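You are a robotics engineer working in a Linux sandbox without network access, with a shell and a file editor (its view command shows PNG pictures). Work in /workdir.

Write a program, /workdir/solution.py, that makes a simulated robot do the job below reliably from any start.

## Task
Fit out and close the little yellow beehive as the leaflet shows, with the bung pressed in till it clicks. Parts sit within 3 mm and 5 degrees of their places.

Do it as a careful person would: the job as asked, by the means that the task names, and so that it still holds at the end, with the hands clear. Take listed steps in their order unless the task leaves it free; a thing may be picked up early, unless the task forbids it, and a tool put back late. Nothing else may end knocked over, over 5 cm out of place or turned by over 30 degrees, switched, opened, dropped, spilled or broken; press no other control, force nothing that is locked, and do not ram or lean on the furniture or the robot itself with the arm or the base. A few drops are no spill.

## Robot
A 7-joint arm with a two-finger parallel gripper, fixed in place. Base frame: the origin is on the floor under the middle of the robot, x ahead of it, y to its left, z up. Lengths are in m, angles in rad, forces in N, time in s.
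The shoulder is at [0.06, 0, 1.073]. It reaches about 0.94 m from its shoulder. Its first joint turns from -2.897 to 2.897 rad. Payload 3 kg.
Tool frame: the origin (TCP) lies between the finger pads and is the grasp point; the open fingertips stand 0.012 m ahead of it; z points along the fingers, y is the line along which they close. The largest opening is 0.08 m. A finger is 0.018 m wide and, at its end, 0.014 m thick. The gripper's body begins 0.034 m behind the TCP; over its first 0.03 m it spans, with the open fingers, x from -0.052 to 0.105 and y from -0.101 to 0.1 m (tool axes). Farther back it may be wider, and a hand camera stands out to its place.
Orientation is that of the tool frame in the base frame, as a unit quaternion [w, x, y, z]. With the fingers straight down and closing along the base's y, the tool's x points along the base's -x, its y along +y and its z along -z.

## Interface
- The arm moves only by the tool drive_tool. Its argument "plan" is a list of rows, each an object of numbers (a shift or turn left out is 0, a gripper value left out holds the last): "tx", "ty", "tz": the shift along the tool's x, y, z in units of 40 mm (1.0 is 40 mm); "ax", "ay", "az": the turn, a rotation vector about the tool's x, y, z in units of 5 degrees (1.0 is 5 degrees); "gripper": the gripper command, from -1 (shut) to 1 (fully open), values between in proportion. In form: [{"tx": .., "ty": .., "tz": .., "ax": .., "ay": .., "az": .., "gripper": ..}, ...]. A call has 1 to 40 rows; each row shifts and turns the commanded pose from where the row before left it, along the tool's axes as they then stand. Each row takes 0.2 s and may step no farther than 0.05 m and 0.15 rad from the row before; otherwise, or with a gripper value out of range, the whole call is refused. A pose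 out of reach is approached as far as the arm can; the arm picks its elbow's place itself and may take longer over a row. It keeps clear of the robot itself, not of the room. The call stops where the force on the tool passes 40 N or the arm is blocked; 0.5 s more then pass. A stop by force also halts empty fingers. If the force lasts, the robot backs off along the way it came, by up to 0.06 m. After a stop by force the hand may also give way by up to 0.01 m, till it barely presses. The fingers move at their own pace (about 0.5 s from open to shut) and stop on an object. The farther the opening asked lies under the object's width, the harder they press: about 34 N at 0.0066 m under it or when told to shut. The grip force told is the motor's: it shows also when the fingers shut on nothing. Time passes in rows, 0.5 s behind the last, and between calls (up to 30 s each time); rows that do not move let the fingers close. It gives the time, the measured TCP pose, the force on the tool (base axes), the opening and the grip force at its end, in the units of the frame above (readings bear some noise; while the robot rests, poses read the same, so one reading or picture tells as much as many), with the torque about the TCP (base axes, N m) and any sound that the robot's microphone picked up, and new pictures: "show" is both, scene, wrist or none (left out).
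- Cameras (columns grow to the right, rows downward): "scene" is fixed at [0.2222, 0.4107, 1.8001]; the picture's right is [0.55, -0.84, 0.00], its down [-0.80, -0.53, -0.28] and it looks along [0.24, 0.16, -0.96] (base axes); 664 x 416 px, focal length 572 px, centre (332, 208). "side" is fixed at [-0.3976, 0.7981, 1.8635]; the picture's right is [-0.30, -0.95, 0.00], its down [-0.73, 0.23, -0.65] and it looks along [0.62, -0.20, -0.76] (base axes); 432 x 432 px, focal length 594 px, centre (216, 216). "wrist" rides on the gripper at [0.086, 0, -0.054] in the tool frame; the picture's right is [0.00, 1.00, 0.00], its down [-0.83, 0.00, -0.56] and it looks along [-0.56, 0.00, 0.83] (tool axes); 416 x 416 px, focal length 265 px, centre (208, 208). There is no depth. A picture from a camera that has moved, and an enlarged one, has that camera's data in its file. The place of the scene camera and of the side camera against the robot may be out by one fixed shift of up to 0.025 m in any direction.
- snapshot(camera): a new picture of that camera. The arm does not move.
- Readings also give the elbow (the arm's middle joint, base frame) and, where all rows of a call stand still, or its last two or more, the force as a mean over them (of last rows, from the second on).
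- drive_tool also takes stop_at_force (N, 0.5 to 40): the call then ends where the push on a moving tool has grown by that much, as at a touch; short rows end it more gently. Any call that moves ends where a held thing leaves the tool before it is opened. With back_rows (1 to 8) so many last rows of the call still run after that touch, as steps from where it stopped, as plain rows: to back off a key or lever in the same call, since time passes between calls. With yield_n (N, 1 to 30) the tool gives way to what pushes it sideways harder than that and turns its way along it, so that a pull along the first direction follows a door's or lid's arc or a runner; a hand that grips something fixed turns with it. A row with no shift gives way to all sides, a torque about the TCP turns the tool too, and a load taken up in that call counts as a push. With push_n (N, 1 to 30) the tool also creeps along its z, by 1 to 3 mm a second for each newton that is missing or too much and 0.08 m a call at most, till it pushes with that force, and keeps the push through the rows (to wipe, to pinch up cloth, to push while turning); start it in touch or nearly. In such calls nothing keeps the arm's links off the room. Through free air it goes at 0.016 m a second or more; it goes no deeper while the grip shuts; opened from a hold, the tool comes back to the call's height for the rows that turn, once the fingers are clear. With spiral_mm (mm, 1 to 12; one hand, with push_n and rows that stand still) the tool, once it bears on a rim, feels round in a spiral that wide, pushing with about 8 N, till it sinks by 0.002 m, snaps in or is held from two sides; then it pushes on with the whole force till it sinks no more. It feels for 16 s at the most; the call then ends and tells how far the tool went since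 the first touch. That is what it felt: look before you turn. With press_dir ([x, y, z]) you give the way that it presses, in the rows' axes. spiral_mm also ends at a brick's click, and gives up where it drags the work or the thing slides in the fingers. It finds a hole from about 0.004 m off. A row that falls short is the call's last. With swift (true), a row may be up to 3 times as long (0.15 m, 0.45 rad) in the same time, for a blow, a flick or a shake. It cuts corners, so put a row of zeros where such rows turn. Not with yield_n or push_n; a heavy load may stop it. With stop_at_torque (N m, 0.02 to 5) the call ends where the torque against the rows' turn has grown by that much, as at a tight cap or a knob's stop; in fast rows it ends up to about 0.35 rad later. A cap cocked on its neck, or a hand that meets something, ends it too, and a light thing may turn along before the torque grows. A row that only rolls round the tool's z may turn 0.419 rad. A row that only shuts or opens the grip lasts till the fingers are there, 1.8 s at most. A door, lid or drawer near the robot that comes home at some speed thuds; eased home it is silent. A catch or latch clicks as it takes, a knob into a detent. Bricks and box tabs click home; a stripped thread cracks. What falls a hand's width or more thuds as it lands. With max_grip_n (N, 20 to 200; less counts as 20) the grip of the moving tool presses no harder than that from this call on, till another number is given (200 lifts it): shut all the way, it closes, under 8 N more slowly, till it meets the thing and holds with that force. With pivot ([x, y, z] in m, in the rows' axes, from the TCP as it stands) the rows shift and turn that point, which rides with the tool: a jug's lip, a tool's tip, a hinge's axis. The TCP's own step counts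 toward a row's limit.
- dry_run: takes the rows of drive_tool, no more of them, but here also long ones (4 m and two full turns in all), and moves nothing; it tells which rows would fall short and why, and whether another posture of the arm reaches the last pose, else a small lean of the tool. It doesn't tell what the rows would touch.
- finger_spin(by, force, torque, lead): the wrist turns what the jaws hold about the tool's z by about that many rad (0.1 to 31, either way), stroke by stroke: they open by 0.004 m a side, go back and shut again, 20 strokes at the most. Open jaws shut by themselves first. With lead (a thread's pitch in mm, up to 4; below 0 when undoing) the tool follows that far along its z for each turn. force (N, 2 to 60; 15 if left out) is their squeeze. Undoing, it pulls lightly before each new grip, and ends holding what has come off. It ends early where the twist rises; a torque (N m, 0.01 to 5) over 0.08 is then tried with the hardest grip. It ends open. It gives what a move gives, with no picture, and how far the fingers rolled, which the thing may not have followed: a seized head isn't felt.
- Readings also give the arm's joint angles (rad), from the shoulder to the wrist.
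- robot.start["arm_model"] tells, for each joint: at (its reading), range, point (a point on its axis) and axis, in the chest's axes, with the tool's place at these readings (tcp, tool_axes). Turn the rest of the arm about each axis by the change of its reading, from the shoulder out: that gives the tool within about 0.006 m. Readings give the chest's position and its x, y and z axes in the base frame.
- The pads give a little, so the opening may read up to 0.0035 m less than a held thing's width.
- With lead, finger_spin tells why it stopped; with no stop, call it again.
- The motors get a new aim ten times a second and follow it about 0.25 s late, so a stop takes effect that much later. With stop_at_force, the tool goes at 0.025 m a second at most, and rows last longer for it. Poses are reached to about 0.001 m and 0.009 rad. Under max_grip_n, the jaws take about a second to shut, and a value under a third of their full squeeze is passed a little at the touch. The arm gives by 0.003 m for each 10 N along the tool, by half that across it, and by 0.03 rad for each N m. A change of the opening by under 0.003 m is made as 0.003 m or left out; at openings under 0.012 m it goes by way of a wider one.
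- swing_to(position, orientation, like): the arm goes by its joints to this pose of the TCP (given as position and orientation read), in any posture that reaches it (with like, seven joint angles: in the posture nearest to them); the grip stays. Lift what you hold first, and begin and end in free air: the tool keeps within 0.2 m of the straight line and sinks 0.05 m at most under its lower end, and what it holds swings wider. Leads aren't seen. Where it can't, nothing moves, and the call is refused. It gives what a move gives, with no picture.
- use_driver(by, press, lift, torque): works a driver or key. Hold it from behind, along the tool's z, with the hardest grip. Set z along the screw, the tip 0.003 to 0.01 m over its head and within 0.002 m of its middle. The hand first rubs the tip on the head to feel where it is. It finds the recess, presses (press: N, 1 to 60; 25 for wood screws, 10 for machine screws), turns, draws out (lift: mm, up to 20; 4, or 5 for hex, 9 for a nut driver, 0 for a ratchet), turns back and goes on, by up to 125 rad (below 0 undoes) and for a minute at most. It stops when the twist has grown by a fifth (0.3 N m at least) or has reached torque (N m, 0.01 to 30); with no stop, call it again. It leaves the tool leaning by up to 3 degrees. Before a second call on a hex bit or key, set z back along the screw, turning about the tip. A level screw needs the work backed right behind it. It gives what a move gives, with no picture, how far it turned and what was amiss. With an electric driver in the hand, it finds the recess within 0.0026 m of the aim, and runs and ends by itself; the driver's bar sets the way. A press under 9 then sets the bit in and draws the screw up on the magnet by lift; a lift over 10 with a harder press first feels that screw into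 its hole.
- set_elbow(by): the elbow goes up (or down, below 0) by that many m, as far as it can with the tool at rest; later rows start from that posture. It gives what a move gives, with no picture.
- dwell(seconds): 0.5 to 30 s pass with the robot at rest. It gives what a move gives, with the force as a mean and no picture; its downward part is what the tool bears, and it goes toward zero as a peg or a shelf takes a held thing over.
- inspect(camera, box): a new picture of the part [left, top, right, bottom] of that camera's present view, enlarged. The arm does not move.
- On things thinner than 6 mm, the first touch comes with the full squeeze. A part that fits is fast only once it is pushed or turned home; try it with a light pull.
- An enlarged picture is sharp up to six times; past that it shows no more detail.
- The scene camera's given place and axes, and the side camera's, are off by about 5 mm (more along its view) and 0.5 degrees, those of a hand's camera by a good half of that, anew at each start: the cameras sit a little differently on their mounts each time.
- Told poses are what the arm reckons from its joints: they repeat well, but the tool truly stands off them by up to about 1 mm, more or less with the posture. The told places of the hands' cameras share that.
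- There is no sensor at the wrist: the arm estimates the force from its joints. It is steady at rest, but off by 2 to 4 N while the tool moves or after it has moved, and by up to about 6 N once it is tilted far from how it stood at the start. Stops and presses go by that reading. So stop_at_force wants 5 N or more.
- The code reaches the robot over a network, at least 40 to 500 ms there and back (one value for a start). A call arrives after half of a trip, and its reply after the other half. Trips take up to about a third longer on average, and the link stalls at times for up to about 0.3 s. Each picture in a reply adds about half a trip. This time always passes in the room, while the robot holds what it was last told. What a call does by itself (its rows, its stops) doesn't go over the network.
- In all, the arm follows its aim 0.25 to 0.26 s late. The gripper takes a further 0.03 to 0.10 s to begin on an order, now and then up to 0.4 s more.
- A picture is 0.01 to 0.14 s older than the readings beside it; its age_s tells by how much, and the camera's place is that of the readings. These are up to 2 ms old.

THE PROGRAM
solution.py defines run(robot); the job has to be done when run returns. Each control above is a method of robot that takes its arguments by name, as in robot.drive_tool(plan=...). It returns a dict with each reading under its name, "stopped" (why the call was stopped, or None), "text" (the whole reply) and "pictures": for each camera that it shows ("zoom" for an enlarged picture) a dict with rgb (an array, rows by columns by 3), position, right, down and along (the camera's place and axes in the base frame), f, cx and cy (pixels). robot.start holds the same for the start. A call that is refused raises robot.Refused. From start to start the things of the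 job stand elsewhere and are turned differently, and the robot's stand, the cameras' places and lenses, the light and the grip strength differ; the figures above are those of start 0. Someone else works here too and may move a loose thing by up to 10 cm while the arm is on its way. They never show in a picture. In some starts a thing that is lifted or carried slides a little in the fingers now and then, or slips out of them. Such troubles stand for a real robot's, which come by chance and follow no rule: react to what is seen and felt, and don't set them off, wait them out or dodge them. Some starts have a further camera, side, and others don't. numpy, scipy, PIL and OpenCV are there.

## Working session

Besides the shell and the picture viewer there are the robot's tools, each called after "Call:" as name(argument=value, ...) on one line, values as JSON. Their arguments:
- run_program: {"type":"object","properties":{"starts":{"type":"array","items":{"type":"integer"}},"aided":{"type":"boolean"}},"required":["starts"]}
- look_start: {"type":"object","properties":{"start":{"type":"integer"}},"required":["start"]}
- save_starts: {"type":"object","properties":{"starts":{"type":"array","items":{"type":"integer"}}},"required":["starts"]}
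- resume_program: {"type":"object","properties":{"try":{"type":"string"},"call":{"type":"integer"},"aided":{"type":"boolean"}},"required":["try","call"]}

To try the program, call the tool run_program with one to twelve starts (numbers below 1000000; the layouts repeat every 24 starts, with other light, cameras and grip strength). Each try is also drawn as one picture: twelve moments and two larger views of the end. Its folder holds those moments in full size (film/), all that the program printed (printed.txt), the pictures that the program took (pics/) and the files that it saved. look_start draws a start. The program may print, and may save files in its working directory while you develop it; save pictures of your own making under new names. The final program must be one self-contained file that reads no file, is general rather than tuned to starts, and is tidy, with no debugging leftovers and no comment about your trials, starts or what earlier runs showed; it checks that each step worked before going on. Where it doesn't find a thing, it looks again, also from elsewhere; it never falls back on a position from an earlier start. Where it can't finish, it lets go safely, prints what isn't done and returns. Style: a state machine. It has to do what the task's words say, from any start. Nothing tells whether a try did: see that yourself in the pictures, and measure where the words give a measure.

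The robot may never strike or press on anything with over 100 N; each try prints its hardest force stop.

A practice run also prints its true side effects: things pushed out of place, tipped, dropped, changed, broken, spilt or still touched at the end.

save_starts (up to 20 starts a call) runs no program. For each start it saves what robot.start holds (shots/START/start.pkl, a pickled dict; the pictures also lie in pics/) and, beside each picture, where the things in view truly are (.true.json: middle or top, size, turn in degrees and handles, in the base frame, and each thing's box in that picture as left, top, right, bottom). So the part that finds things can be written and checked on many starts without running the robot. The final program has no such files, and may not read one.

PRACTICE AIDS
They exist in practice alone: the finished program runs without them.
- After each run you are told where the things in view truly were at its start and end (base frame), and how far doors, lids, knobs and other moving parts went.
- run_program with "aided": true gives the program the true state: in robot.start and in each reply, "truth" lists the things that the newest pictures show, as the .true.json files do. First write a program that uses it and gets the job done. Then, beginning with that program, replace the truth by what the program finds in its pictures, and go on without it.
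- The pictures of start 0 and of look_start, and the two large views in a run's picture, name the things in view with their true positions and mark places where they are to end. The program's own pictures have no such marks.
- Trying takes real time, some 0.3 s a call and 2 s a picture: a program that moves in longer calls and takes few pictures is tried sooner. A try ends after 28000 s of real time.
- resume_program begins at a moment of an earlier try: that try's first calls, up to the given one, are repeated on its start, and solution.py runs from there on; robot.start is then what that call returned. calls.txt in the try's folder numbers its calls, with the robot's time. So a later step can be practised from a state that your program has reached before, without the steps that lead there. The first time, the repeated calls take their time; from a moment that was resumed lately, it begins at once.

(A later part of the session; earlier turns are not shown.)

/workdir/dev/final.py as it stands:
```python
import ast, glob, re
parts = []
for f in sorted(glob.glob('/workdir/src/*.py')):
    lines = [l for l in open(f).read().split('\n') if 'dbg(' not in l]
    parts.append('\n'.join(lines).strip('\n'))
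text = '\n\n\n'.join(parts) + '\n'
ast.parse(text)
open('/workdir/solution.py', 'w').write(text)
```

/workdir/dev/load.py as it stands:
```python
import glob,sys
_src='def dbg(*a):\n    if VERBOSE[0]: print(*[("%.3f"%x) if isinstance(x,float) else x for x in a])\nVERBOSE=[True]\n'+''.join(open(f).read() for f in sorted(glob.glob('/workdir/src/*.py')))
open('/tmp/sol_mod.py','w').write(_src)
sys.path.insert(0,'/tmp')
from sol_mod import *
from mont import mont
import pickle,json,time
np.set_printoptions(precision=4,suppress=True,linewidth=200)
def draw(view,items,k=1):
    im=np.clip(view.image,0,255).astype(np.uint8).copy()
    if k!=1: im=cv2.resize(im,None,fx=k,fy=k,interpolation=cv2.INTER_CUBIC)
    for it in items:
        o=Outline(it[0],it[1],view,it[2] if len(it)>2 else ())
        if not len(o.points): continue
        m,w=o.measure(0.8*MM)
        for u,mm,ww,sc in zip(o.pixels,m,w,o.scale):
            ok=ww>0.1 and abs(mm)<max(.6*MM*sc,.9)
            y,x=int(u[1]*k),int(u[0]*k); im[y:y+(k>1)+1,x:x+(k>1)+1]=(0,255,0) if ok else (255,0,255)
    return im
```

```bash
cd /workdir; cat src/40_arm*
```

```text
# ----------------------------------------------------------------------------
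# The arm: what it can reach, how it moves and how it takes pictures
# ----------------------------------------------------------------------------

HAND = boxes_mm((-30, 30, -102, 102, -130, -34), (-52, -30, -21, 21, -85, -40), (30, 80, -7, 7, -112, -66),
                (75, 112, -14, 14, -85, -45), (-60, 60, -60, 60, -290, -130))
FINGER_TIP, FINGER_HALF_WIDTH, WIDE_OPEN = 12 * MM, 9 * MM, 80 * MM
ROW_KEYS = ("tx", "ty", "tz", "ax", "ay", "az")
ROW_UNITS = np.array([40 * MM] * 3 + [5 * DEG] * 3)
TOUCH = 6.5     # N: a push that counts as contact


@lru_cache
def fingers(opening):
    half = opening / 2 / MM
    return boxes_mm(*[span for s in (-1, 1) for span in ((-9, 9, s * half, s * (half + 14), -10, 12),
                                                         (-11, 11, s * half, s * (half + 27), -34, -10))])


def hand_pose(position, heading, tilt):
    """Fingers down, the camera on the side `heading`, the fingertips swung that way by `tilt`."""
    return upright(position, heading) @ turn(x=np.pi) @ turn(y=tilt)


def backed(tool, by):
    """The tool's pose drawn upward between the planes of its finger pads."""
    return shift(*-by * plumb(tool)[:3, 2]) @ tool


def divided(A, B, length, angle):
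    """Even steps from A to B, of at most that length and angle."""
    way = offset(B, A)
    count = int(max(np.linalg.norm(way[:3]) / length, np.linalg.norm(way[3:]) / angle)) + 1
    return [between(A, B, k / count) for k in range(1, count + 1)]


def eased(count):
    """Shares of a way for so many rows, slow at both ends."""
    return 0.5 - 0.5 * np.cos(np.pi * np.arange(1, count + 1) / count)


class Reach:
    """The arm's geometry with the elbow held high."""

    def __init__(self, start):
        model = start["arm_model"]
        points = np.array(model["point"])
        self.shoulder = start["chest position"] + points[1] @ start["chest axes"]
        self.upper_arm, self.forearm = (np.linalg.norm(points[a] - points[b]) for a, b in ((3, 1), (4, 3)))
        self.wrist_back = (model["tcp"] - points[5]) @ model["axis"][6]
        self.wrist_side = np.linalg.norm(np.cross(model["tcp"] - points[5], model["axis"][6]))
        self.ranges = np.array(model["range"])
        self.links = list(zip(points, np.array(model["axis"]), model["at"]))
        self.chest = pose(np.transpose(start["chest axes"]), start["chest position"])
        self.flange = pose(np.transpose(model["tool_axes"]), model["tcp"])

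    def tool_at(self, joints):
        T = self.chest
        for (point, axis, zero), angle in zip(self.links, joints):
            T = T @ shift(*point) @ turn(*axis * (angle - zero)) @ shift(*-point)
        return T @ self.flange

    def posture(self, T):
        """Wrist, elbow and the last joint's angle for a pose of the tool."""
        flange, elbow = apply(T, (0, 0, -self.wrist_back)), self.shoulder
        usual = unit(np.cross(np.cross((0, 0, 1), flange - elbow), T[:3, 2]) @ T[:3, :2])
        for _ in range(3):
            inward = (elbow - flange) @ T[:3, :2]
            inward = unit(inward * np.sign(inward @ usual) + 0.04 * usual)
            wrist = flange + self.wrist_side * T[:3, :2] @ inward
            span = np.linalg.norm(wrist - self.shoulder)
            along = (wrist - self.shoulder) / span
            out = (span ** 2 + self.upper_arm ** 2 - self.forearm ** 2) / (2 * span)
            up = np.sqrt(max(self.upper_arm ** 2 - out ** 2, 0)) * unit([0, 0, 1] - along[2] * along)
            elbow = self.shoulder + out * along + up
        middle = self.ranges[6].mean()
        return wrist, elbow, middle + wrap(-np.arctan2(inward[1], inward[0]) - middle)

    def core(self, T):
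        """Points inside the wrist, the forearm and the elbow, which are about 0.05 m thicker than these."""
        wrist, elbow, _ = self.posture(T)
        bulge = 0.085 * unit(np.cross(T[:3, 2], elbow - wrist))
        line = np.linspace(wrist, elbow, 13)
        return np.vstack([line, line[:5] + bulge, elbow - [0, 0, 0.035]])

    def spare(self, T):
        """How much farther the arm could stretch and fold (m), its last joint turn and its wrist straighten (rad)."""
        wrist, elbow, spin = self.posture(T)
        out = unit((T[:3, 3] - self.shoulder) * [1, 1, 0])
        stretch = self.upper_arm + self.forearm - 6 * MM - np.linalg.norm(wrist - self.shoulder)
        bend = np.arctan2((wrist - elbow) @ out, (elbow - wrist)[2]) - np.arctan2(T[:3, 2] @ out, -T[2, 2])
        turn_left = min(spin - self.ranges[6, 0], self.ranges[6, 1] - spin)
        return stretch, (wrist - self.shoulder) @ out - 0.21, turn_left, bend

    def bearing(self, point):
        return np.arctan2(*(point - self.shoulder)[1::-1])

    def drawn_in(self, T, margin=5 * MM):
        """The pose, shifted level toward the robot, or away from it, as far as the arm needs to get there."""
        inward = unit((self.shoulder - T[:3, 3]) * [1, 1, 0])
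        for _ in range(3):
            stretch, fold = self.spare(T)[:2]
            T = shift(*inward * (max(margin - stretch, 0) - max(margin - fold, 0))) @ T
        return T

    def crossing(self, A, B, step=0.025):
        """Poses from A to B, turning the way round that the last joint allows."""
        normal = np.cross(A[:3, 2], B[:3, 2])
        swing = normal * np.arctan2(np.linalg.norm(normal), A[:3, 2] @ B[:3, 2]) / max(np.linalg.norm(normal), 1e-9)
        untwisted = pose(turn(*swing)[:3, :3] @ A[:3, :3], B[:3, 3])
        short, ways = yaw_of(inverse(untwisted) @ B), []
        for twist in (short, short - 2 * np.pi * np.sign(short)):
            count = np.linalg.norm((B - A)[:3, 3]) / step + (abs(twist) + np.linalg.norm(swing)) / 0.09
            ways.append([self.drawn_in(between(A, untwisted, share) @ turn(z=share * twist), 0)
                         for share in eased(int(count) + 2)])
        return max(ways, key=lambda way: min(0.02, *(self.spare(T)[2] for T in way)))


class Slipped(Exception):
    """The held part has left the fingers."""


class Blocked(Exception):
    """A move through what should be free air has met something."""


class Arm:
    """The robot with its last readings. `aim` is the commanded pose, `tool` the measured one."""

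    def __init__(self, robot):
        self.robot = robot
        self.reach = Reach(robot.start)
        self.load = None        # the width of what the fingers hold
        self.heard = ""
        self.note(robot.start)
        self.aim = self.tool
        self.lens = View(robot.start["pictures"]["wrist"])
        self.lens_place = inverse(self.tool) @ self.lens.told
        self.mount = np.eye(4)  # how the hand camera truly sits against its told place

    def note(self, reply):
        w, x, y, z = reply["orientation"]
        self.tool = pose(Rotation.from_quat([x, y, z, w]).as_matrix(), reply["position"])
        self.width, self.elbow = reply["width"], np.array(reply["elbow"])
        self.force, self.joints = np.array(reply["force"]), np.array(reply["joint angles"])
        self.heard += str(reply.get("heard", ""))
        if self.load and (self.width < 0.5 * self.load or "left the tool" in str(reply.get("stopped"))):
            self.load = None
            self.aim = self.tool
            raise Slipped

    def drive(self, poses, **options):
        """Run through the poses, one row each; False if the move was cut short."""
        poses = [T for A, B in zip([self.aim] + poses, poses) for T in divided(A, B, 0.048, 0.145)]
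        for begin in range(0, len(poses), 40):
            chunk = poses[begin:begin + 40]
            rows = [dict(zip(ROW_KEYS, map(float, offset(B, A) / ROW_UNITS)))
                    for A, B in zip([self.aim] + chunk, chunk)]
            reply = self.robot.drive_tool(plan=rows, **options)
            self.note(reply)
            if "out of reach" in reply["text"] and np.abs(offset(chunk[-1], self.tool) / MM_DEG).max() > 3:
                self.aim = self.tool
                return False
            if reply["stopped"]:
                nearest = min(chunk, key=lambda T: np.linalg.norm(offset(T, self.tool) / ROW_UNITS))
                self.aim = pose(nearest[:3, :3], self.tool[:3, 3])
                return False
            self.aim = chunk[-1]
        return True

    def fly(self, poses):
        if not self.drive(poses):
            raise Blocked

    def move(self, target, step=0.02):
        way = offset(target, self.aim)
        count = int(np.linalg.norm(way[:3]) / step + np.linalg.norm(way[3:]) / 0.08) + 1
        if np.abs(way).max() > 1e-4:
            self.fly([between(self.aim, target, share) for share in eased(count)])

    def rise(self, by, step=0.02):
        if by > 0:
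            self.move(self.reach.drawn_in(raised(self.aim, by), 0), step)

    def cross(self, target):
        self.unwind()
        self.fly(self.reach.crossing(self.aim, target))
        self.lift_elbow()

    def lift_elbow(self):
        if self.elbow[2] < self.reach.posture(self.tool)[1][2] - 0.015:
            self.note(self.robot.set_elbow(by=0.3))

    def unwind(self):
        """If the wrist has turned over, or a joint stands at its end, go up and bring it back joint by joint."""
        reach = self.reach
        if abs(self.joints[4]) < 100 * DEG and np.abs(self.joints[:, None] - reach.ranges).min() > 0.04:
            return
        above = raised(self.aim, max(reach.shoulder[2] - self.aim[2, 3], 0))
        self.drive([reach.drawn_in(T) for T in divided(self.aim, above, 0.012, 1)])
        shoulder = self.joints[1] - 2.5 * max(reach.shoulder[2] - self.aim[2, 3], 0)
        for goal in ({1: shoulder}, {5: 0.6}, {4: 0, 5: 0.8, 6: reach.ranges[6].mean()}):
            joints = np.array([goal.get(k, angle) for k, angle in enumerate(self.joints)])
            way = [reach.tool_at(self.joints + share * (joints - self.joints)) for share in eased(36)]
            self.drive([raised(T, max(way[0][2, 3] - T[2, 3], 0)) for T in way])
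        dbg('UNWOUND!', self.joints, self.tool[:3, 3], self.tool[:3, 2])
        self.lift_elbow()

    def feel(self, target, step=2 * MM, force=TOUCH):
        """Go in short rows until something is touched; False if something was."""
        return self.drive(divided(self.aim, target, step, 0.03), stop_at_force=force)

    def settle(self, target):
        """Come down onto the target in small steps, each taking out half of the arm's lag; False at a touch."""
        heights = np.array([6, 4.5, 3, 1.5, 0, 0, 0, 0, 0]) * MM
        if not self.feel(backed(target, heights[0]), 3 * MM):
            return False
        for height, lower in zip(heights, heights[1:]):
            miss = (backed(target, height) - self.tool)[:3, 3]
            if height == 0 and np.linalg.norm(miss * [1, 1, 0.5]) < 0.35 * MM:
                break
            if not self.feel(backed(shift(*0.5 * miss) @ self.aim, lower - height), 4 * MM):
                return False
        return True

    def open(self, opening):
        self.load = None
        self.note(self.robot.drive_tool(plan=[{"gripper": float(2 * opening / WIDE_OPEN - 1)}]))

    def shut(self):
        self.note(self.robot.drive_tool(plan=[{"gripper": -1.0}, {}]))

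    def scene(self):
        return View(self.robot.snapshot(camera="scene")["pictures"]["scene"])

    def camera_at(self, tool):
        return tool @ self.lens_place @ self.mount

    def look(self, points=None):
        """A view through the hand camera, enlarged to these points if any are given."""
        cover = [(self.tool, fingers(self.width + 2 * MM) + [[-1.5 * MM], [1.5 * MM]] * np.array([1, 0, 1]))]
        if points is not None:
            self.lens.camera = self.camera_at(self.tool)
            pixels = np.clip(self.lens.project(points), 0, self.lens.size)
            side = np.clip(np.ptp(pixels, axis=0).max(), self.lens.size[0] / 5, self.lens.size[0])
            corner = np.clip((pixels.min(0) + pixels.max(0) - side) / 2, 0, self.lens.size - side)
            if side < 0.95 * self.lens.size[0]:
                reply = self.robot.inspect(camera="wrist", box=[float(v) for v in (*corner, *corner + side)])
                return View(reply["pictures"]["zoom"], self.mount, cover)
        return View(self.robot.snapshot(camera="wrist")["pictures"]["wrist"], self.mount, cover)

    def view_pose(self, point, heading, tilt, distance):
        """The tool's pose that has the point at this distance, in the picture's middle above the fingers."""
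        T = hand_pose((0, 0, 0), heading, tilt)
        ahead = apply(self.camera_at(T), distance * unit(np.array([0, -0.2, 1])))
        return self.reach.drawn_in(shift(*point - ahead) @ T)
```

```bash
cd /workdir; cat src/50_bench*; cat dev/build.sh; cat dev/ed.py; ls dev
```

```text
# ----------------------------------------------------------------------------
# The bench: where the things are, and which poses of the arm keep clear of them
# ----------------------------------------------------------------------------

HEADROOM = 0.15     # the empty fingers travel at least this high over the table
LIFT = 0.11         # the hand has to be able to rise this far from where it takes or leaves a part


@dataclass(eq=False)
class Thing:
    name: str
    shape: Shape
    holder: "Thing" = None      # what it stands on or hangs in
    place: np.ndarray = None    # its pose there; None if that isn't known, or if the hand has it

    @property
    def pose(self):
        ground = self.holder.pose if self.holder else np.eye(4)
        return None if ground is None or self.place is None else ground @ self.place

    @pose.setter
    def pose(self, T):
        self.place = inverse(self.holder.pose) @ T if self.holder else T

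    @property
    def root(self):
        """The thing on the table that carries it, or itself."""
        return self.holder.root if self.holder and self.holder.holder else self


class Bench:
    def __init__(self, arm):
        self.arm = arm
        self.table = table = Thing("table", TABLE)  # its origin is where the hive first stood
        self.extent = None                          # the outline of the table's part that the kit took up
        self.hive = Thing("hive body", HIVE, table)
        self.leaflet = Thing("leaflet", LEAFLET, table)
        self.rack = Thing("frame holder", rack_shape(RACK_X), table)
        self.stand = Thing("excluder holder", FULL_STAND, table)
        self.excluder = Thing("queen excluder", EXCLUDER, self.stand, shift(z=5 * MM))
        self.frames = [Thing(f"comb frame {k}", FRAME, self.rack, shift(x * MM, 0, 15 * MM))
                       for k, x in enumerate(RACK_X, 1)]
        self.feeder = Thing("feeder", FEEDER, table)
        self.block = Thing("entrance block", BLOCK, table)
        self.board = Thing("crown board", BOARD, table)
        self.bung = Thing("bung", BUNG, table)
        self.roof = Thing("roof", ROOF, table)
        self.holders = [self.rack, self.stand]
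        self.loose = [self.rack, self.roof, self.board, self.stand, self.feeder, self.block, self.bung]
        self.things = [self.hive, self.leaflet, self.excluder, *self.frames, *self.loose]

    @property
    def floor(self):
        return self.table.pose[2, 3]

    def around(self, thing=None, exact=False, apart=False):
        """(pose, boxes) of all other known things; with `apart`, of none that the thing carries."""
        apart = apart or thing in self.holders      # these holders' shapes have what they hold
        notched = [self.hive] + [self.rack] * (thing is None) if exact else []
        return [(other.pose, other.shape.boxes if other in notched else other.shape.hull)
                for other in self.things
                if other.pose is not None and other is not thing and not (apart and other.root is thing)]

    def topmost(self, thing):
        """What tells best, seen from above, where this thing is."""
        return next((cover for cover in (self.board, self.rack) if cover.holder is thing), thing)

    def lodge(self, part, holder, place):
        """Note that a part has come to rest somewhere or, with no place, has left."""
        part.holder, part.place = holder, place
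        self.rack.shape = rack_shape([x for frame, x in zip(self.frames, RACK_X) if frame.holder is self.rack])
        self.stand.shape = FULL_STAND if self.excluder.holder is self.stand else EMPTY_STAND

    def note_extent(self):
        corners = np.vstack([thing.shape.corners(thing.place) for thing in [self.hive, *self.loose]
                             if thing.place is not None])
        self.extent = ConvexHull(corners[:, :2]).equations

    def on_table(self, points, margin):
        """Whether all the points lie this far within the outline in which the table is known to be."""
        return (apply(inverse(self.table.pose), points)[:, :2] @ self.extent[:, :2].T + self.extent[:, 2]).max() < -margin

    # Finding

    def find(self, thing, views, middle, radius, hidden_by=()):
        """Look for an upright thing within `radius` of `middle`; what it rests on is taken to have moved with it.

        A thing seen for the first time has its x pointing away from the hive, which puts the nearest frame first.
        """
        shape, was, root = thing.shape, thing.pose, thing.root
        others = [*self.around(root, apart=True), *hidden_by]
        spans = spans_for(shape, (18, 18, 0, 0, 0, 45) if shape is FEEDER else (10, 10, 0, 0, 0, 10))
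        best, best_pose = (0.35 if shape is FEEDER else 0.56), None
        for view in views:
            for guess, score in spot(shape, view, self.floor if root is thing else was[2, 3], middle, radius, others, 3):
                if score > best:
                    outward = turn(z=np.arctan2(*(guess - self.table.pose)[1::-1, 3]))
                    guess = nearest_turn([guess, guess @ turn(z=np.pi)], outward if was is None else was)
                    T, backing = track(shape, guess, [view], spans, others=others)
                    if score * backing > best and Obstacles(others).clearance(T, shape.hull) > -6 * MM:
                        best, best_pose = score * backing, T
        dbg('find', thing.name, best_pose is not None, best)
        if best_pose is not None:
            root.pose = best_pose if was is None else nearest_turn(shape.alike(best_pose), was) @ inverse(was) @ root.pose
        return best_pose is not None

    def follow(self, thing, view, ranges=(10, 10, 0, 0, 0, 5), spread=ON_TABLE, axes=None, hidden_by=(), step=2 * MM):
        """Measure a thing's pose near where it was last seen; False if it isn't there.

        What it rests on is taken to have moved with it, unless that is one of the holders.
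        """
        shape, others = thing.shape, [*self.around(thing, exact=True), *hidden_by]
        T, backing = track(shape, thing.pose, [view], spans_for(shape, ranges, step), spread, axes, others)
        if strayed(shape, T, thing.pose) > 3 * MM:      # a far pose has to fit clearly better
            stayed = fit(shape, thing.pose, [view], spread, 1.5 * MM, axes, others)
            dbg('far', thing.name, backing, np.round(offset(T, thing.pose) / MM_DEG, 1), support(shape, stayed, [view], others))
            if support(shape, stayed, [view], others) > backing - 0.1:
                T, backing = stayed, support(shape, stayed, [view], others)
        dbg('follow', thing.name, backing, np.round(offset(T, thing.pose) / MM_DEG, 1), 'seen', Outline(thing.shape, T, view, others).share_seen)
        if backing > 0.55:
            moved = thing if thing.holder in self.holders else thing.root
            moved.pose = T @ inverse(thing.pose) @ moved.pose
        return backing > 0.55

    def adjust(self, thing, view, hidden_by):
        """Better the pose of a thing whose top is covered, by whatever edges of it the view shows; True if it does."""
        others = [*self.around(thing, exact=True), *hidden_by]
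        T = fit(thing.shape, thing.pose, [view], BENEATH, 4 * MM, others=others)
        backing = support_aloft(thing.shape, T, [view], others, 0.6 * MM, 45)
        dbg('adjust', thing.name, backing, np.round(offset(T, thing.pose) / MM_DEG, 1))
        if backing > 0.7:
            thing.root.pose = T @ inverse(thing.pose) @ thing.root.pose
        return backing > 0.7

    def review(self, view, point):
        """Note any of the things round a point that the view shows in another place; True if there is one."""
        moved = False
        for root in [self.hive, *self.loose]:
            thing = self.topmost(root)
            was = thing.pose
            if was is None or root.holder is not self.table or lean_of(was) > 5 * DEG:
                continue
            if np.linalg.norm((was[:3, 3] - point)[:2]) < 0.3:
                others = self.around(root, apart=True)
                T = fit(thing.shape, was, [view], ON_TABLE, 4 * MM, others=others)
                if support(thing.shape, T, [view], others) < 0.45 and self.find(thing, [view], was[:3, 3], 0.13):
                    moved |= strayed(thing.shape, was, thing.pose) > 5 * MM
                    dbg('REVIEW', thing.name, strayed(thing.shape, was, thing.pose))
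        return moved

    # Keeping clear

    def solids(self, thing=None, exact=False):
        return self.around(thing, exact) + [(self.table.pose, TABLE.hull)]

    def obstacles(self, thing=None):
        return Obstacles(self.solids(thing))

    def strain(self, tool, opening, obstacles, lift=0.0):
        """What speaks against a pose of the hand: 0 if nothing does, infinite if it can't be taken."""
        def costs():
            yield shortfall(-tool[2, 2], -0.1, 0.65)
            yield shortfall(obstacles.clearance(tool, HAND), 1.5 * MM, 12 * MM)
            yield shortfall(obstacles.clearance(tool, fingers(opening)), 0.2 * MM, 3 * MM)
            stretch, fold, spin, bend = np.min([self.arm.reach.spare(raised(tool, z)) for z in {0, lift}], axis=0)
            yield shortfall(stretch, 0, 0.035) + shortfall(fold, 0, 0.07)
            yield shortfall(spin, 0.1, 0.5) + 2 * shortfall(bend, -0.32, 0.25)
            yield shortfall(obstacles.distance(self.arm.reach.core(tool)), 0.055, 0.11)

        total = 0.0
        for cost in costs():
            total += cost
            if np.isinf(total):
                break
        return total

    def travel(self, *stops, load=None):
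        """Go up, across by way of the stops and down to the last of them.

        `load` is (pose in the tool's frame, boxes) of a held part, which goes slowly and no higher than it has to
        in order to clear everything even if it slides down in the fingers.
        """
        arm, obstacles = self.arm, self.obstacles()
        arm.unwind()
        bodies = [(np.eye(4), np.vstack([HAND, fingers(arm.width)]), 0)] + ([(*load, 9 * MM)] if load else [])
        margin, step = (12 * MM, 9 * MM) if load else (20 * MM, 25 * MM)
        level = min(arm.aim[2, 3], stops[-1][2, 3]) if load else self.floor + HEADROOM + FINGER_TIP
        way = [raised(arm.aim, level - arm.aim[2, 3])]
        for stop in stops:
            way += arm.reach.crossing(way[-1], raised(stop, level - stop[2, 3]), step)

        def least_rise(tool):
            for rise in np.arange(0, 0.3, 6 * MM):
                there = arm.reach.drawn_in(raised(tool, rise), 0)
                if (all(obstacles.clearance(raised(there @ T, -sag), boxes) > margin for T, boxes, sag in bodies)
                        and obstacles.distance(arm.reach.core(there)) > 0.07):
                    return rise
            return rise

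        rises = ndimage.maximum_filter1d([least_rise(tool) for tool in way], 3)
        rises[[0, -1]] = np.maximum(rises[[0, -1]], [arm.aim[2, 3] - level, stops[-1][2, 3] - level])
        rises = np.minimum(np.maximum.accumulate(rises), np.maximum.accumulate(rises[::-1])[::-1])
        rows = np.arange(len(way))
        rises = (rises - step * np.abs(rows[:, None] - rows)).max(1)
        way = [arm.reach.drawn_in(raised(tool, rise), 0) for tool, rise in zip(way, rises)]
        dbg('travel', len(way), np.round((level + rises[[0, len(way) // 2, -1]] - self.floor) / MM))
        arm.move(way[0], step)
        arm.fly(way[1:])
        arm.lift_elbow()
        arm.move(stops[-1], step)

    def viewpoints(self, shape, T, others, far):
        """Poses of the tool from which a shape at T is seen well, the best first and each from another side."""
        arm, obstacles, options = self.arm, self.obstacles(), []
        for swing in np.arange(-180, 180, 30) * DEG:
            poses = []
            for tilt in np.array([-10, 5, 20]) * DEG:
                tool = arm.view_pose(apply(T, shape.middle), yaw_of(arm.aim) + swing, tilt, far)
                tool = arm.reach.drawn_in(raised(tool, max(self.floor + HEADROOM + 0.02 - tool[2, 3], 0)))
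                arm.lens.camera = arm.camera_at(tool)
                outline = Outline(shape, T, arm.lens, [*others, (tool, fingers(WIDE_OPEN))])
                spin = abs(arm.reach.posture(tool)[2] - arm.reach.posture(arm.aim)[2])
                poses.append((0.1 * (spin + self.strain(tool, WIDE_OPEN, obstacles))
                              - outline.share_seen - 2 * outline.telling(), tool))
            options.append(min(poses, key=lambda option: option[0]))
        chosen = []
        for cost, tool in sorted(options, key=lambda option: option[0]):
            if np.isfinite(cost) and all(abs(wrap(yaw_of(tool) - yaw_of(other))) > 80 * DEG for other in chosen):
                chosen.append(tool)
        return chosen


def shortfall(value, least, ample):
    """A cost that grows from 0 at an ample value to 3 at the least one, and is infinite below that."""
    return 3 * max((ample - value) / (ample - least), 0) ** 2 if value >= least else np.inf


#!/bin/bash
# build.sh [extra files] : dev build with recorder;  build.sh final : clean build
cd /workdir
if [ "$1" = final ]; then python dev/final.py; else cat src/*.py "$@" dev/hook.py > solution.py; fi
python -m py_compile solution.py && rm -rf __pycache__ && wc -l solution.py
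def sub(p,*pairs):
    p='/workdir/src/'+p if '/' not in p else p
    s=open(p).read()
    for a,b in pairs:
        if isinstance(a,tuple):
            i=s.index(a[0]); j=s.index(a[1],i) if a[1] else len(s); s=s[:i]+b+s[j:]
        else:
            assert s.count(a)==1,(p,a,s.count(a)); s=s.replace(a,b)
    open(p,'w').write(s)
base.py
build.sh
cal.pkl
data.py
dimfit.py
dims.py
drops.py
e1.py
e2.py
e3.py
e4.py
e5.py
e6.py
ed.py
errs.py
ev.py
fails.py
final.py
hook.py
joints.py
lg
load.py
mk.sh
mkres.py
mont.py
moved.py
rec.py
rng
series.py
slides.py
story.py
t_blockbias.py
t_cal.py
t_chain.py
t_dims2.py
t_dims3.py
t_find.py
t_held.py
t_hunt.py
t_plan.py
t_pose.py
t_roof.py
t_slide.py
t_track.py
t_why.py
t_x.py
t_y.py
tools.py
topmap.py
truths.py
v.py
```

```bash
cd /workdir/dev; ls ../runs | tail -30; cat fails.py; cat rng; python fails.py 041; python fails.py 040
```

```text
036_start50
036_start51
036_start52
036_start59
036_start60
036_start61
036_start62
037_start61
038_start62
039_start73
039_start77
039_start78
039_start79
039_start80
039_start81
039_start82
039_start87
040_start100
040_start101
040_start96
040_start97
040_start98
040_start99
041_start102
041_start103
041_start104
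041_start105
041_start106
041_start107
041_start97
import sys,glob,re
for p in sys.argv[1:]:
  for f in sorted(glob.glob('/workdir/runs/%s*/log.txt'%p)):
    part=None; out={}; last=None
    for l in open(f):
        m=re.match(r'\[\d+\] == \w+ (.*)',l)
        if m: part=m[1]
        m=re.match(r'\[\d+\] mouth (\w+)',l)
        if m: mouth=m[1][0]
        m=re.match(r'\[\d+\] down (\w+) \[([^\]]*)\]',l)
        if m: last=mouth+m[1][0]+'(%s)'%','.join(m[2].split()[:3])
        if 'INSERT FAILED' in l: out.setdefault(part,[]).append(last or 'lineup'); last=None
        if '== INSERT' in l: last=None
    if out: print(f.split('/')[-2],out)
#!/bin/bash
W=${4:-105} /workdir/dev/lg $1 | awk -F'[][]' -v a=$2 -v b=$3 '$2>=a && $2<=b' | grep -v "STOP touch\|lookout\|at grasp"; echo
041_start102 {'entrance block': ['TF(-0.4,-0.7,3.3)', 'FF(-0.1,0.4,13.8)', 'TF(0.4,-0.1,6.3)', 'TF(-1.1,0.3,6.6)', 'FF(0.2,0.3,12.9)']}
041_start103 {'comb frame 2': ['lineup', 'lineup', 'lineup', 'lineup', 'lineup', 'lineup', 'TF(0.4,0.2,10.6)', 'TF(0.6,-1.2,6.9)']}
041_start105 {'entrance block': ['TF(-0.1,0.4,4.4)']}
040_start101 {'entrance block': ['FF(0.5,0.6,29.6)', 'FF(-0.6,0.6,23.3)', 'FF(1.7,0.3,38.7)', 'FF(-1.4,0.6,23.1)', 'FF(-1.2,0.7,26.5)']}
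040_start96 {'queen excluder': ['TF(0.2,0.4,23.5)', 'TF(0.2,0.4,30.)', 'TF(1.2,0.5,21.1)']}
040_start97 {'entrance block': ['FF(-1.8,0.5,25.2)', 'TF(2.6,-1.9,10.)', 'FF(0.5,0.5,48.6)', 'FF(-1.,-4.,57.3)', 'TF(-0.1,-0.4,4.5)']}
```

```bash
cd /workdir/dev; cat hook.py; cat rec.py; cat ev.py; cat mkres.py
```

```text
import pickle as _pickle, builtins as _b, time as _time, traceback as _tb
np.set_printoptions(precision=4, suppress=True, linewidth=200)
_run = run
TRUTH = []
REPLAY = False
_LOG = []
def dbg(*a):
    line = '[%d] ' % (len(REC.log) - 1) + ' '.join(('%.3f' % x) if isinstance(x, float) else str(x) for x in a)
    _LOG.append(line)
    if REPLAY: _b.print(line)
def print(*a):
    dbg('PRINT', *a)
    if not REPLAY: _b.print(*a)
class _Rec:
    def __init__(s, robot):
        s._r = robot; s.start = robot.start; s.Refused = robot.Refused; s.log = [('start', {}, robot.start)]
        TRUTH[:] = robot.start.get('truth') or []
    def __getattr__(s, name):
        def call(**kw):
            r = getattr(s._r, name)(**kw); s.log.append((name, kw, r))
            if r.get('truth'): TRUTH[:] = r['truth']
            if r.get('stopped'): dbg('   STOP', r['stopped'][:150], r.get('position'), r.get('force'))
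            if name == 'drive_tool' and 'out of reach' in r['text']: dbg('   UNREACHED!', r.get('out of reach, approached as far as the arm can', '')[:100])
            for k in r:
                if 'sound' in k or 'hear' in k: dbg('   SOUND', k, r[k])
            return r
        return call
def run(robot):
    global REC
    REC = _Rec(robot)
    try:
        _run(REC)
        if TRUTH: REC.snapshot(camera='scene')
    except Exception:
        dbg('EXC', _tb.format_exc()); raise
    finally:
        if not REPLAY:
            dbg('cpu', _time.process_time())
            open('log.txt', 'w').write('\n'.join(_LOG) + '\n')
            for k in range(0, len(REC.log), 150): _pickle.dump(REC.log[k:k + 150], open('rec%02d.pkl' % (k // 150), 'wb'))
from load import *
import re
class Rec:
    """Recorded run: .view(k) gives the View of call k, .tool(k) the tool pose then."""
    def __init__(s,d):
        if not d.startswith('/'): d=(glob.glob('/workdir/runs/%s'%d)+glob.glob('/workdir/runs/%s_*'%d))[0]
        s.d=d; s.log=sum((pickle.load(open(f,'rb')) for f in sorted(glob.glob(d+'/rec*.pkl'))),[]); s.txt=open(d+'/log.txt').read()
        m=re.findall(r'mount \[([^\]]*)\]',s.txt)
        s.mount=nudged(np.eye(4),np.eye(4),np.array(m[-1].split(),float)*MM_DEG) if m else np.eye(4)
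    def reply(s,k):
        while 'position' not in s.log[k][2]: k-=1
        return s.log[k][2]
    def tool(s,k):
        r=s.reply(k); w,x,y,z=r['orientation']; return pose(Rotation.from_quat([x,y,z,w]).as_matrix(),r['position'])
    def view(s,k):
        p=s.log[k][2]['pictures']; name=[n for n in p][0]
        if name=='scene': return View(p[name])
        return View(p[name],s.mount,[(s.tool(k),fingers(s.reply(k)['width'])+[[-1.5*MM],[1.5*MM]]*np.array([1,0,1]))])
    def pics(s): return [k for k,c in enumerate(s.log) if c[0] in('snapshot','inspect')]
    def truth(s,k,name):
        while k>=0:
            t=[x for x in (s.log[k][2].get('truth') or []) if x['name']==name]
            if t: return t
            k-=1
    def img(s,k):
        p=s.log[k][2]['pictures']; return np.asarray(p[[n for n in p][0]]['rgb'])
    def T(s,k,name,near=None):
        t=s.truth(k,name); 
        if near is not None: t=sorted(t,key=lambda x:np.linalg.norm(np.array(x['centre'])-near))
        return t[0]
def show(ims,cols=3,h=None): mont(ims,'/tmp/a.png',cols,h)
class _R: pass
def bench_at(d,call=10**6):
    """Bench as the log's last STATE line before that call tells it."""
    d=(glob.glob('/workdir/runs/%s'%d)+glob.glob('/workdir/runs/%s_*'%d))[0]; txt=open(d+'/log.txt').read()
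    m=[x for x in re.finditer(r'\[(\d+)\] STATE (.*)',txt) if int(x[1])<=call][-1]
    r=_R(); r.start=pickle.load(open('/workdir/shots/0/start.pkl','rb'))
    if glob.glob(d+'/rec*.pkl'): r.start=pickle.load(open(sorted(glob.glob(d+'/rec*.pkl'))[0],'rb'))[0][2]
    b=Bench(Arm(r)); names={t.name:t for t in [b.table,*b.things]}; st=eval(m[2])
    mm=re.findall(r'mount \[([^\]]*)\]',txt); b.arm.mount=nudged(np.eye(4),np.eye(4),np.array(mm[-1].split(),float)*MM_DEG)
    P={n:None if T is None else pose(Rotation.from_matrix(np.array(T)[:,:3]).as_matrix(),np.array(T)[:,3]) for n,h,T in st}
    for n,h,T in st:
        b.lodge(names[n],names.get(h),None if T is None else (inverse(P[h]) if h else np.eye(4))@P[n])
    first=eval(re.search(r'STATE (.*)',txt)[1]); c=np.vstack([names[n].shape.corners(inverse(b.table.pose)@np.vstack([T,[0,0,0,1]])) for n,h,T in first if h=='table' and n!='leaflet' and T])
    b.extent=ConvexHull(c[:,:2]).equations
    return b
# ev.py RUNPREFIX... : one-line score of aided runs from the last truth, plus notable log lines
import sys,pickle,glob,re,numpy as np
SEAT={'queen excluder':[(46,0,54)],'bee feeder':[(73,0,54)],'comb frame':[(x,0,57) for x in(22,-12,-46,-80)],'entrance block':[(-30,-73,21)],'crown board':[(0,0,110)],'feed hole bung':[(0,0,109)],'hive roof':[(0,0,118.5)]}
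def score(tr):
    h=[t for t in tr if 'mating' in t['name']][0]; a=np.radians(h['yaw']); R=np.array([[np.cos(a),-np.sin(a),0],[np.sin(a),np.cos(a),0],[0,0,1]])
    o=np.array([*h['centre'][:2],h['foot_top_z'][0]])+R@[0,.018,0]; out=[]; ok=True
    for n,seats in SEAT.items():
        ts=[t for t in tr if t['name']==n]
        for s in seats:
            if not ts: out.append('?'); ok=False; continue
            t=min(ts,key=lambda t:np.linalg.norm((t['centre']-o)@R*1000-s)); d=np.linalg.norm((t['centre']-o)@R*1000-s)
            ang=max(abs((t['yaw']-h['yaw']+90)%180-90)*('bung' not in n),t['tilt'])
            out.append('%.1f'%d+('/%d'%ang if ang>1 else '')); ok&=bool(d<3 and ang<5)
    return ('OK  ' if ok else 'BAD ')+' '.join(out)
for p in sys.argv[1:]:
  for d in sorted(glob.glob('/workdir/runs/%s*'%p),key=lambda d:(d.split('_')[0],int(d.split('start')[-1].split('_')[0]))):
    try: log=sum((pickle.load(open(f,'rb')) for f in sorted(glob.glob(d+'/rec*.pkl'))),[]); txt=open(d+'/log.txt').read()
    except Exception as e: print(d,e); continue
    tr={}
    for c in log:
        new={}
        for t in c[2].get('truth') or []: new.setdefault(t['name'],[]).append(t)
        for k,v in new.items():
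            if len(v)>=len(tr.get(k,[])): tr[k]=v
    tr=sum(tr.values(),[])
    notes=[]
    for m in re.finditer(r'\[(\d+)\] +(SLIPPED|BLOCKED|EXC|PRINT|REVIEW \w+ \w*|HELD1|INSERT FAILED|BASE NOT|== SEARCH|SOUND heard (?!snap)\w+|[A-Z]{4,}!\S*)',txt): notes.append('%s@%s'%(m[2].strip().replace('== ','').replace('SOUND heard ',''),m[1]))
    print(d.split('/')[-1],len(log),score(tr) if tr else '',' '.join(notes)[:330])
# mkres.py RUN CALL [found] : /tmp/res.py, which takes up a recorded try at that call
from t_pose import *
run,k=sys.argv[1],int(sys.argv[2]); R=Rec(run); s=R.log[0][2]
if len(sys.argv)>3: b,p,step=found(run,k); name=step.part.name
else:
    b=bench_at(run,k); name=[m for m in re.finditer(r'\[(\d+)\] == \w+ (.*)',R.txt) if int(m[1])<=k][-1][2]
p={kk:(np.asarray(v).tolist() if kk!='rgb' else None) for kk,v in s['pictures']['wrist'].items()}
d={kk:np.asarray(s[kk]).tolist() for kk in ('chest position','chest axes','position','orientation','width','elbow','force','joint angles')}
d['arm_model']={kk:np.asarray(v).tolist() for kk,v in s['arm_model'].items()}; d['pictures']={'wrist':p}
st=[(t.name,t.holder and t.holder.name,None if t.place is None else t.place.tolist()) for t in [b.table,*b.things]]
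open('/tmp/res.py','w').write('''
START0=%r
START0["pictures"]["wrist"]["rgb"]=np.zeros((416,416,3))
_init=Job.__init__
def _init2(self,robot):
    now=robot.start; robot.start=START0; robot.log[0]=('start',{},START0); _init(self,robot)
    arm,b=self.arm,self.bench; arm.note(robot.dwell(seconds=0.5)); arm.aim=arm.tool; arm.mount=np.array(%r)
    dbg('mount', np.round(offset(arm.mount, np.eye(4)) / MM_DEG, 2))
    names={t.name:t for t in [b.table,*b.things]}
    for n,h,T in %r: b.lodge(names[n],names.get(h),None if T is None else np.array(T))
    b.extent=np.array(%r)
    while self.todo[0].part.name!=%r: self.todo.pop(0)
    self.todo[:]=self.todo[:STEPS]
STEPS=%s
Job.__init__=_init2
Job.find_hive=lambda self: State.GLANCE
'''%(d,b.arm.mount.tolist(),st,b.extent.tolist(),name,__import__('os').environ.get('STEPS','1')))
print(name)
```

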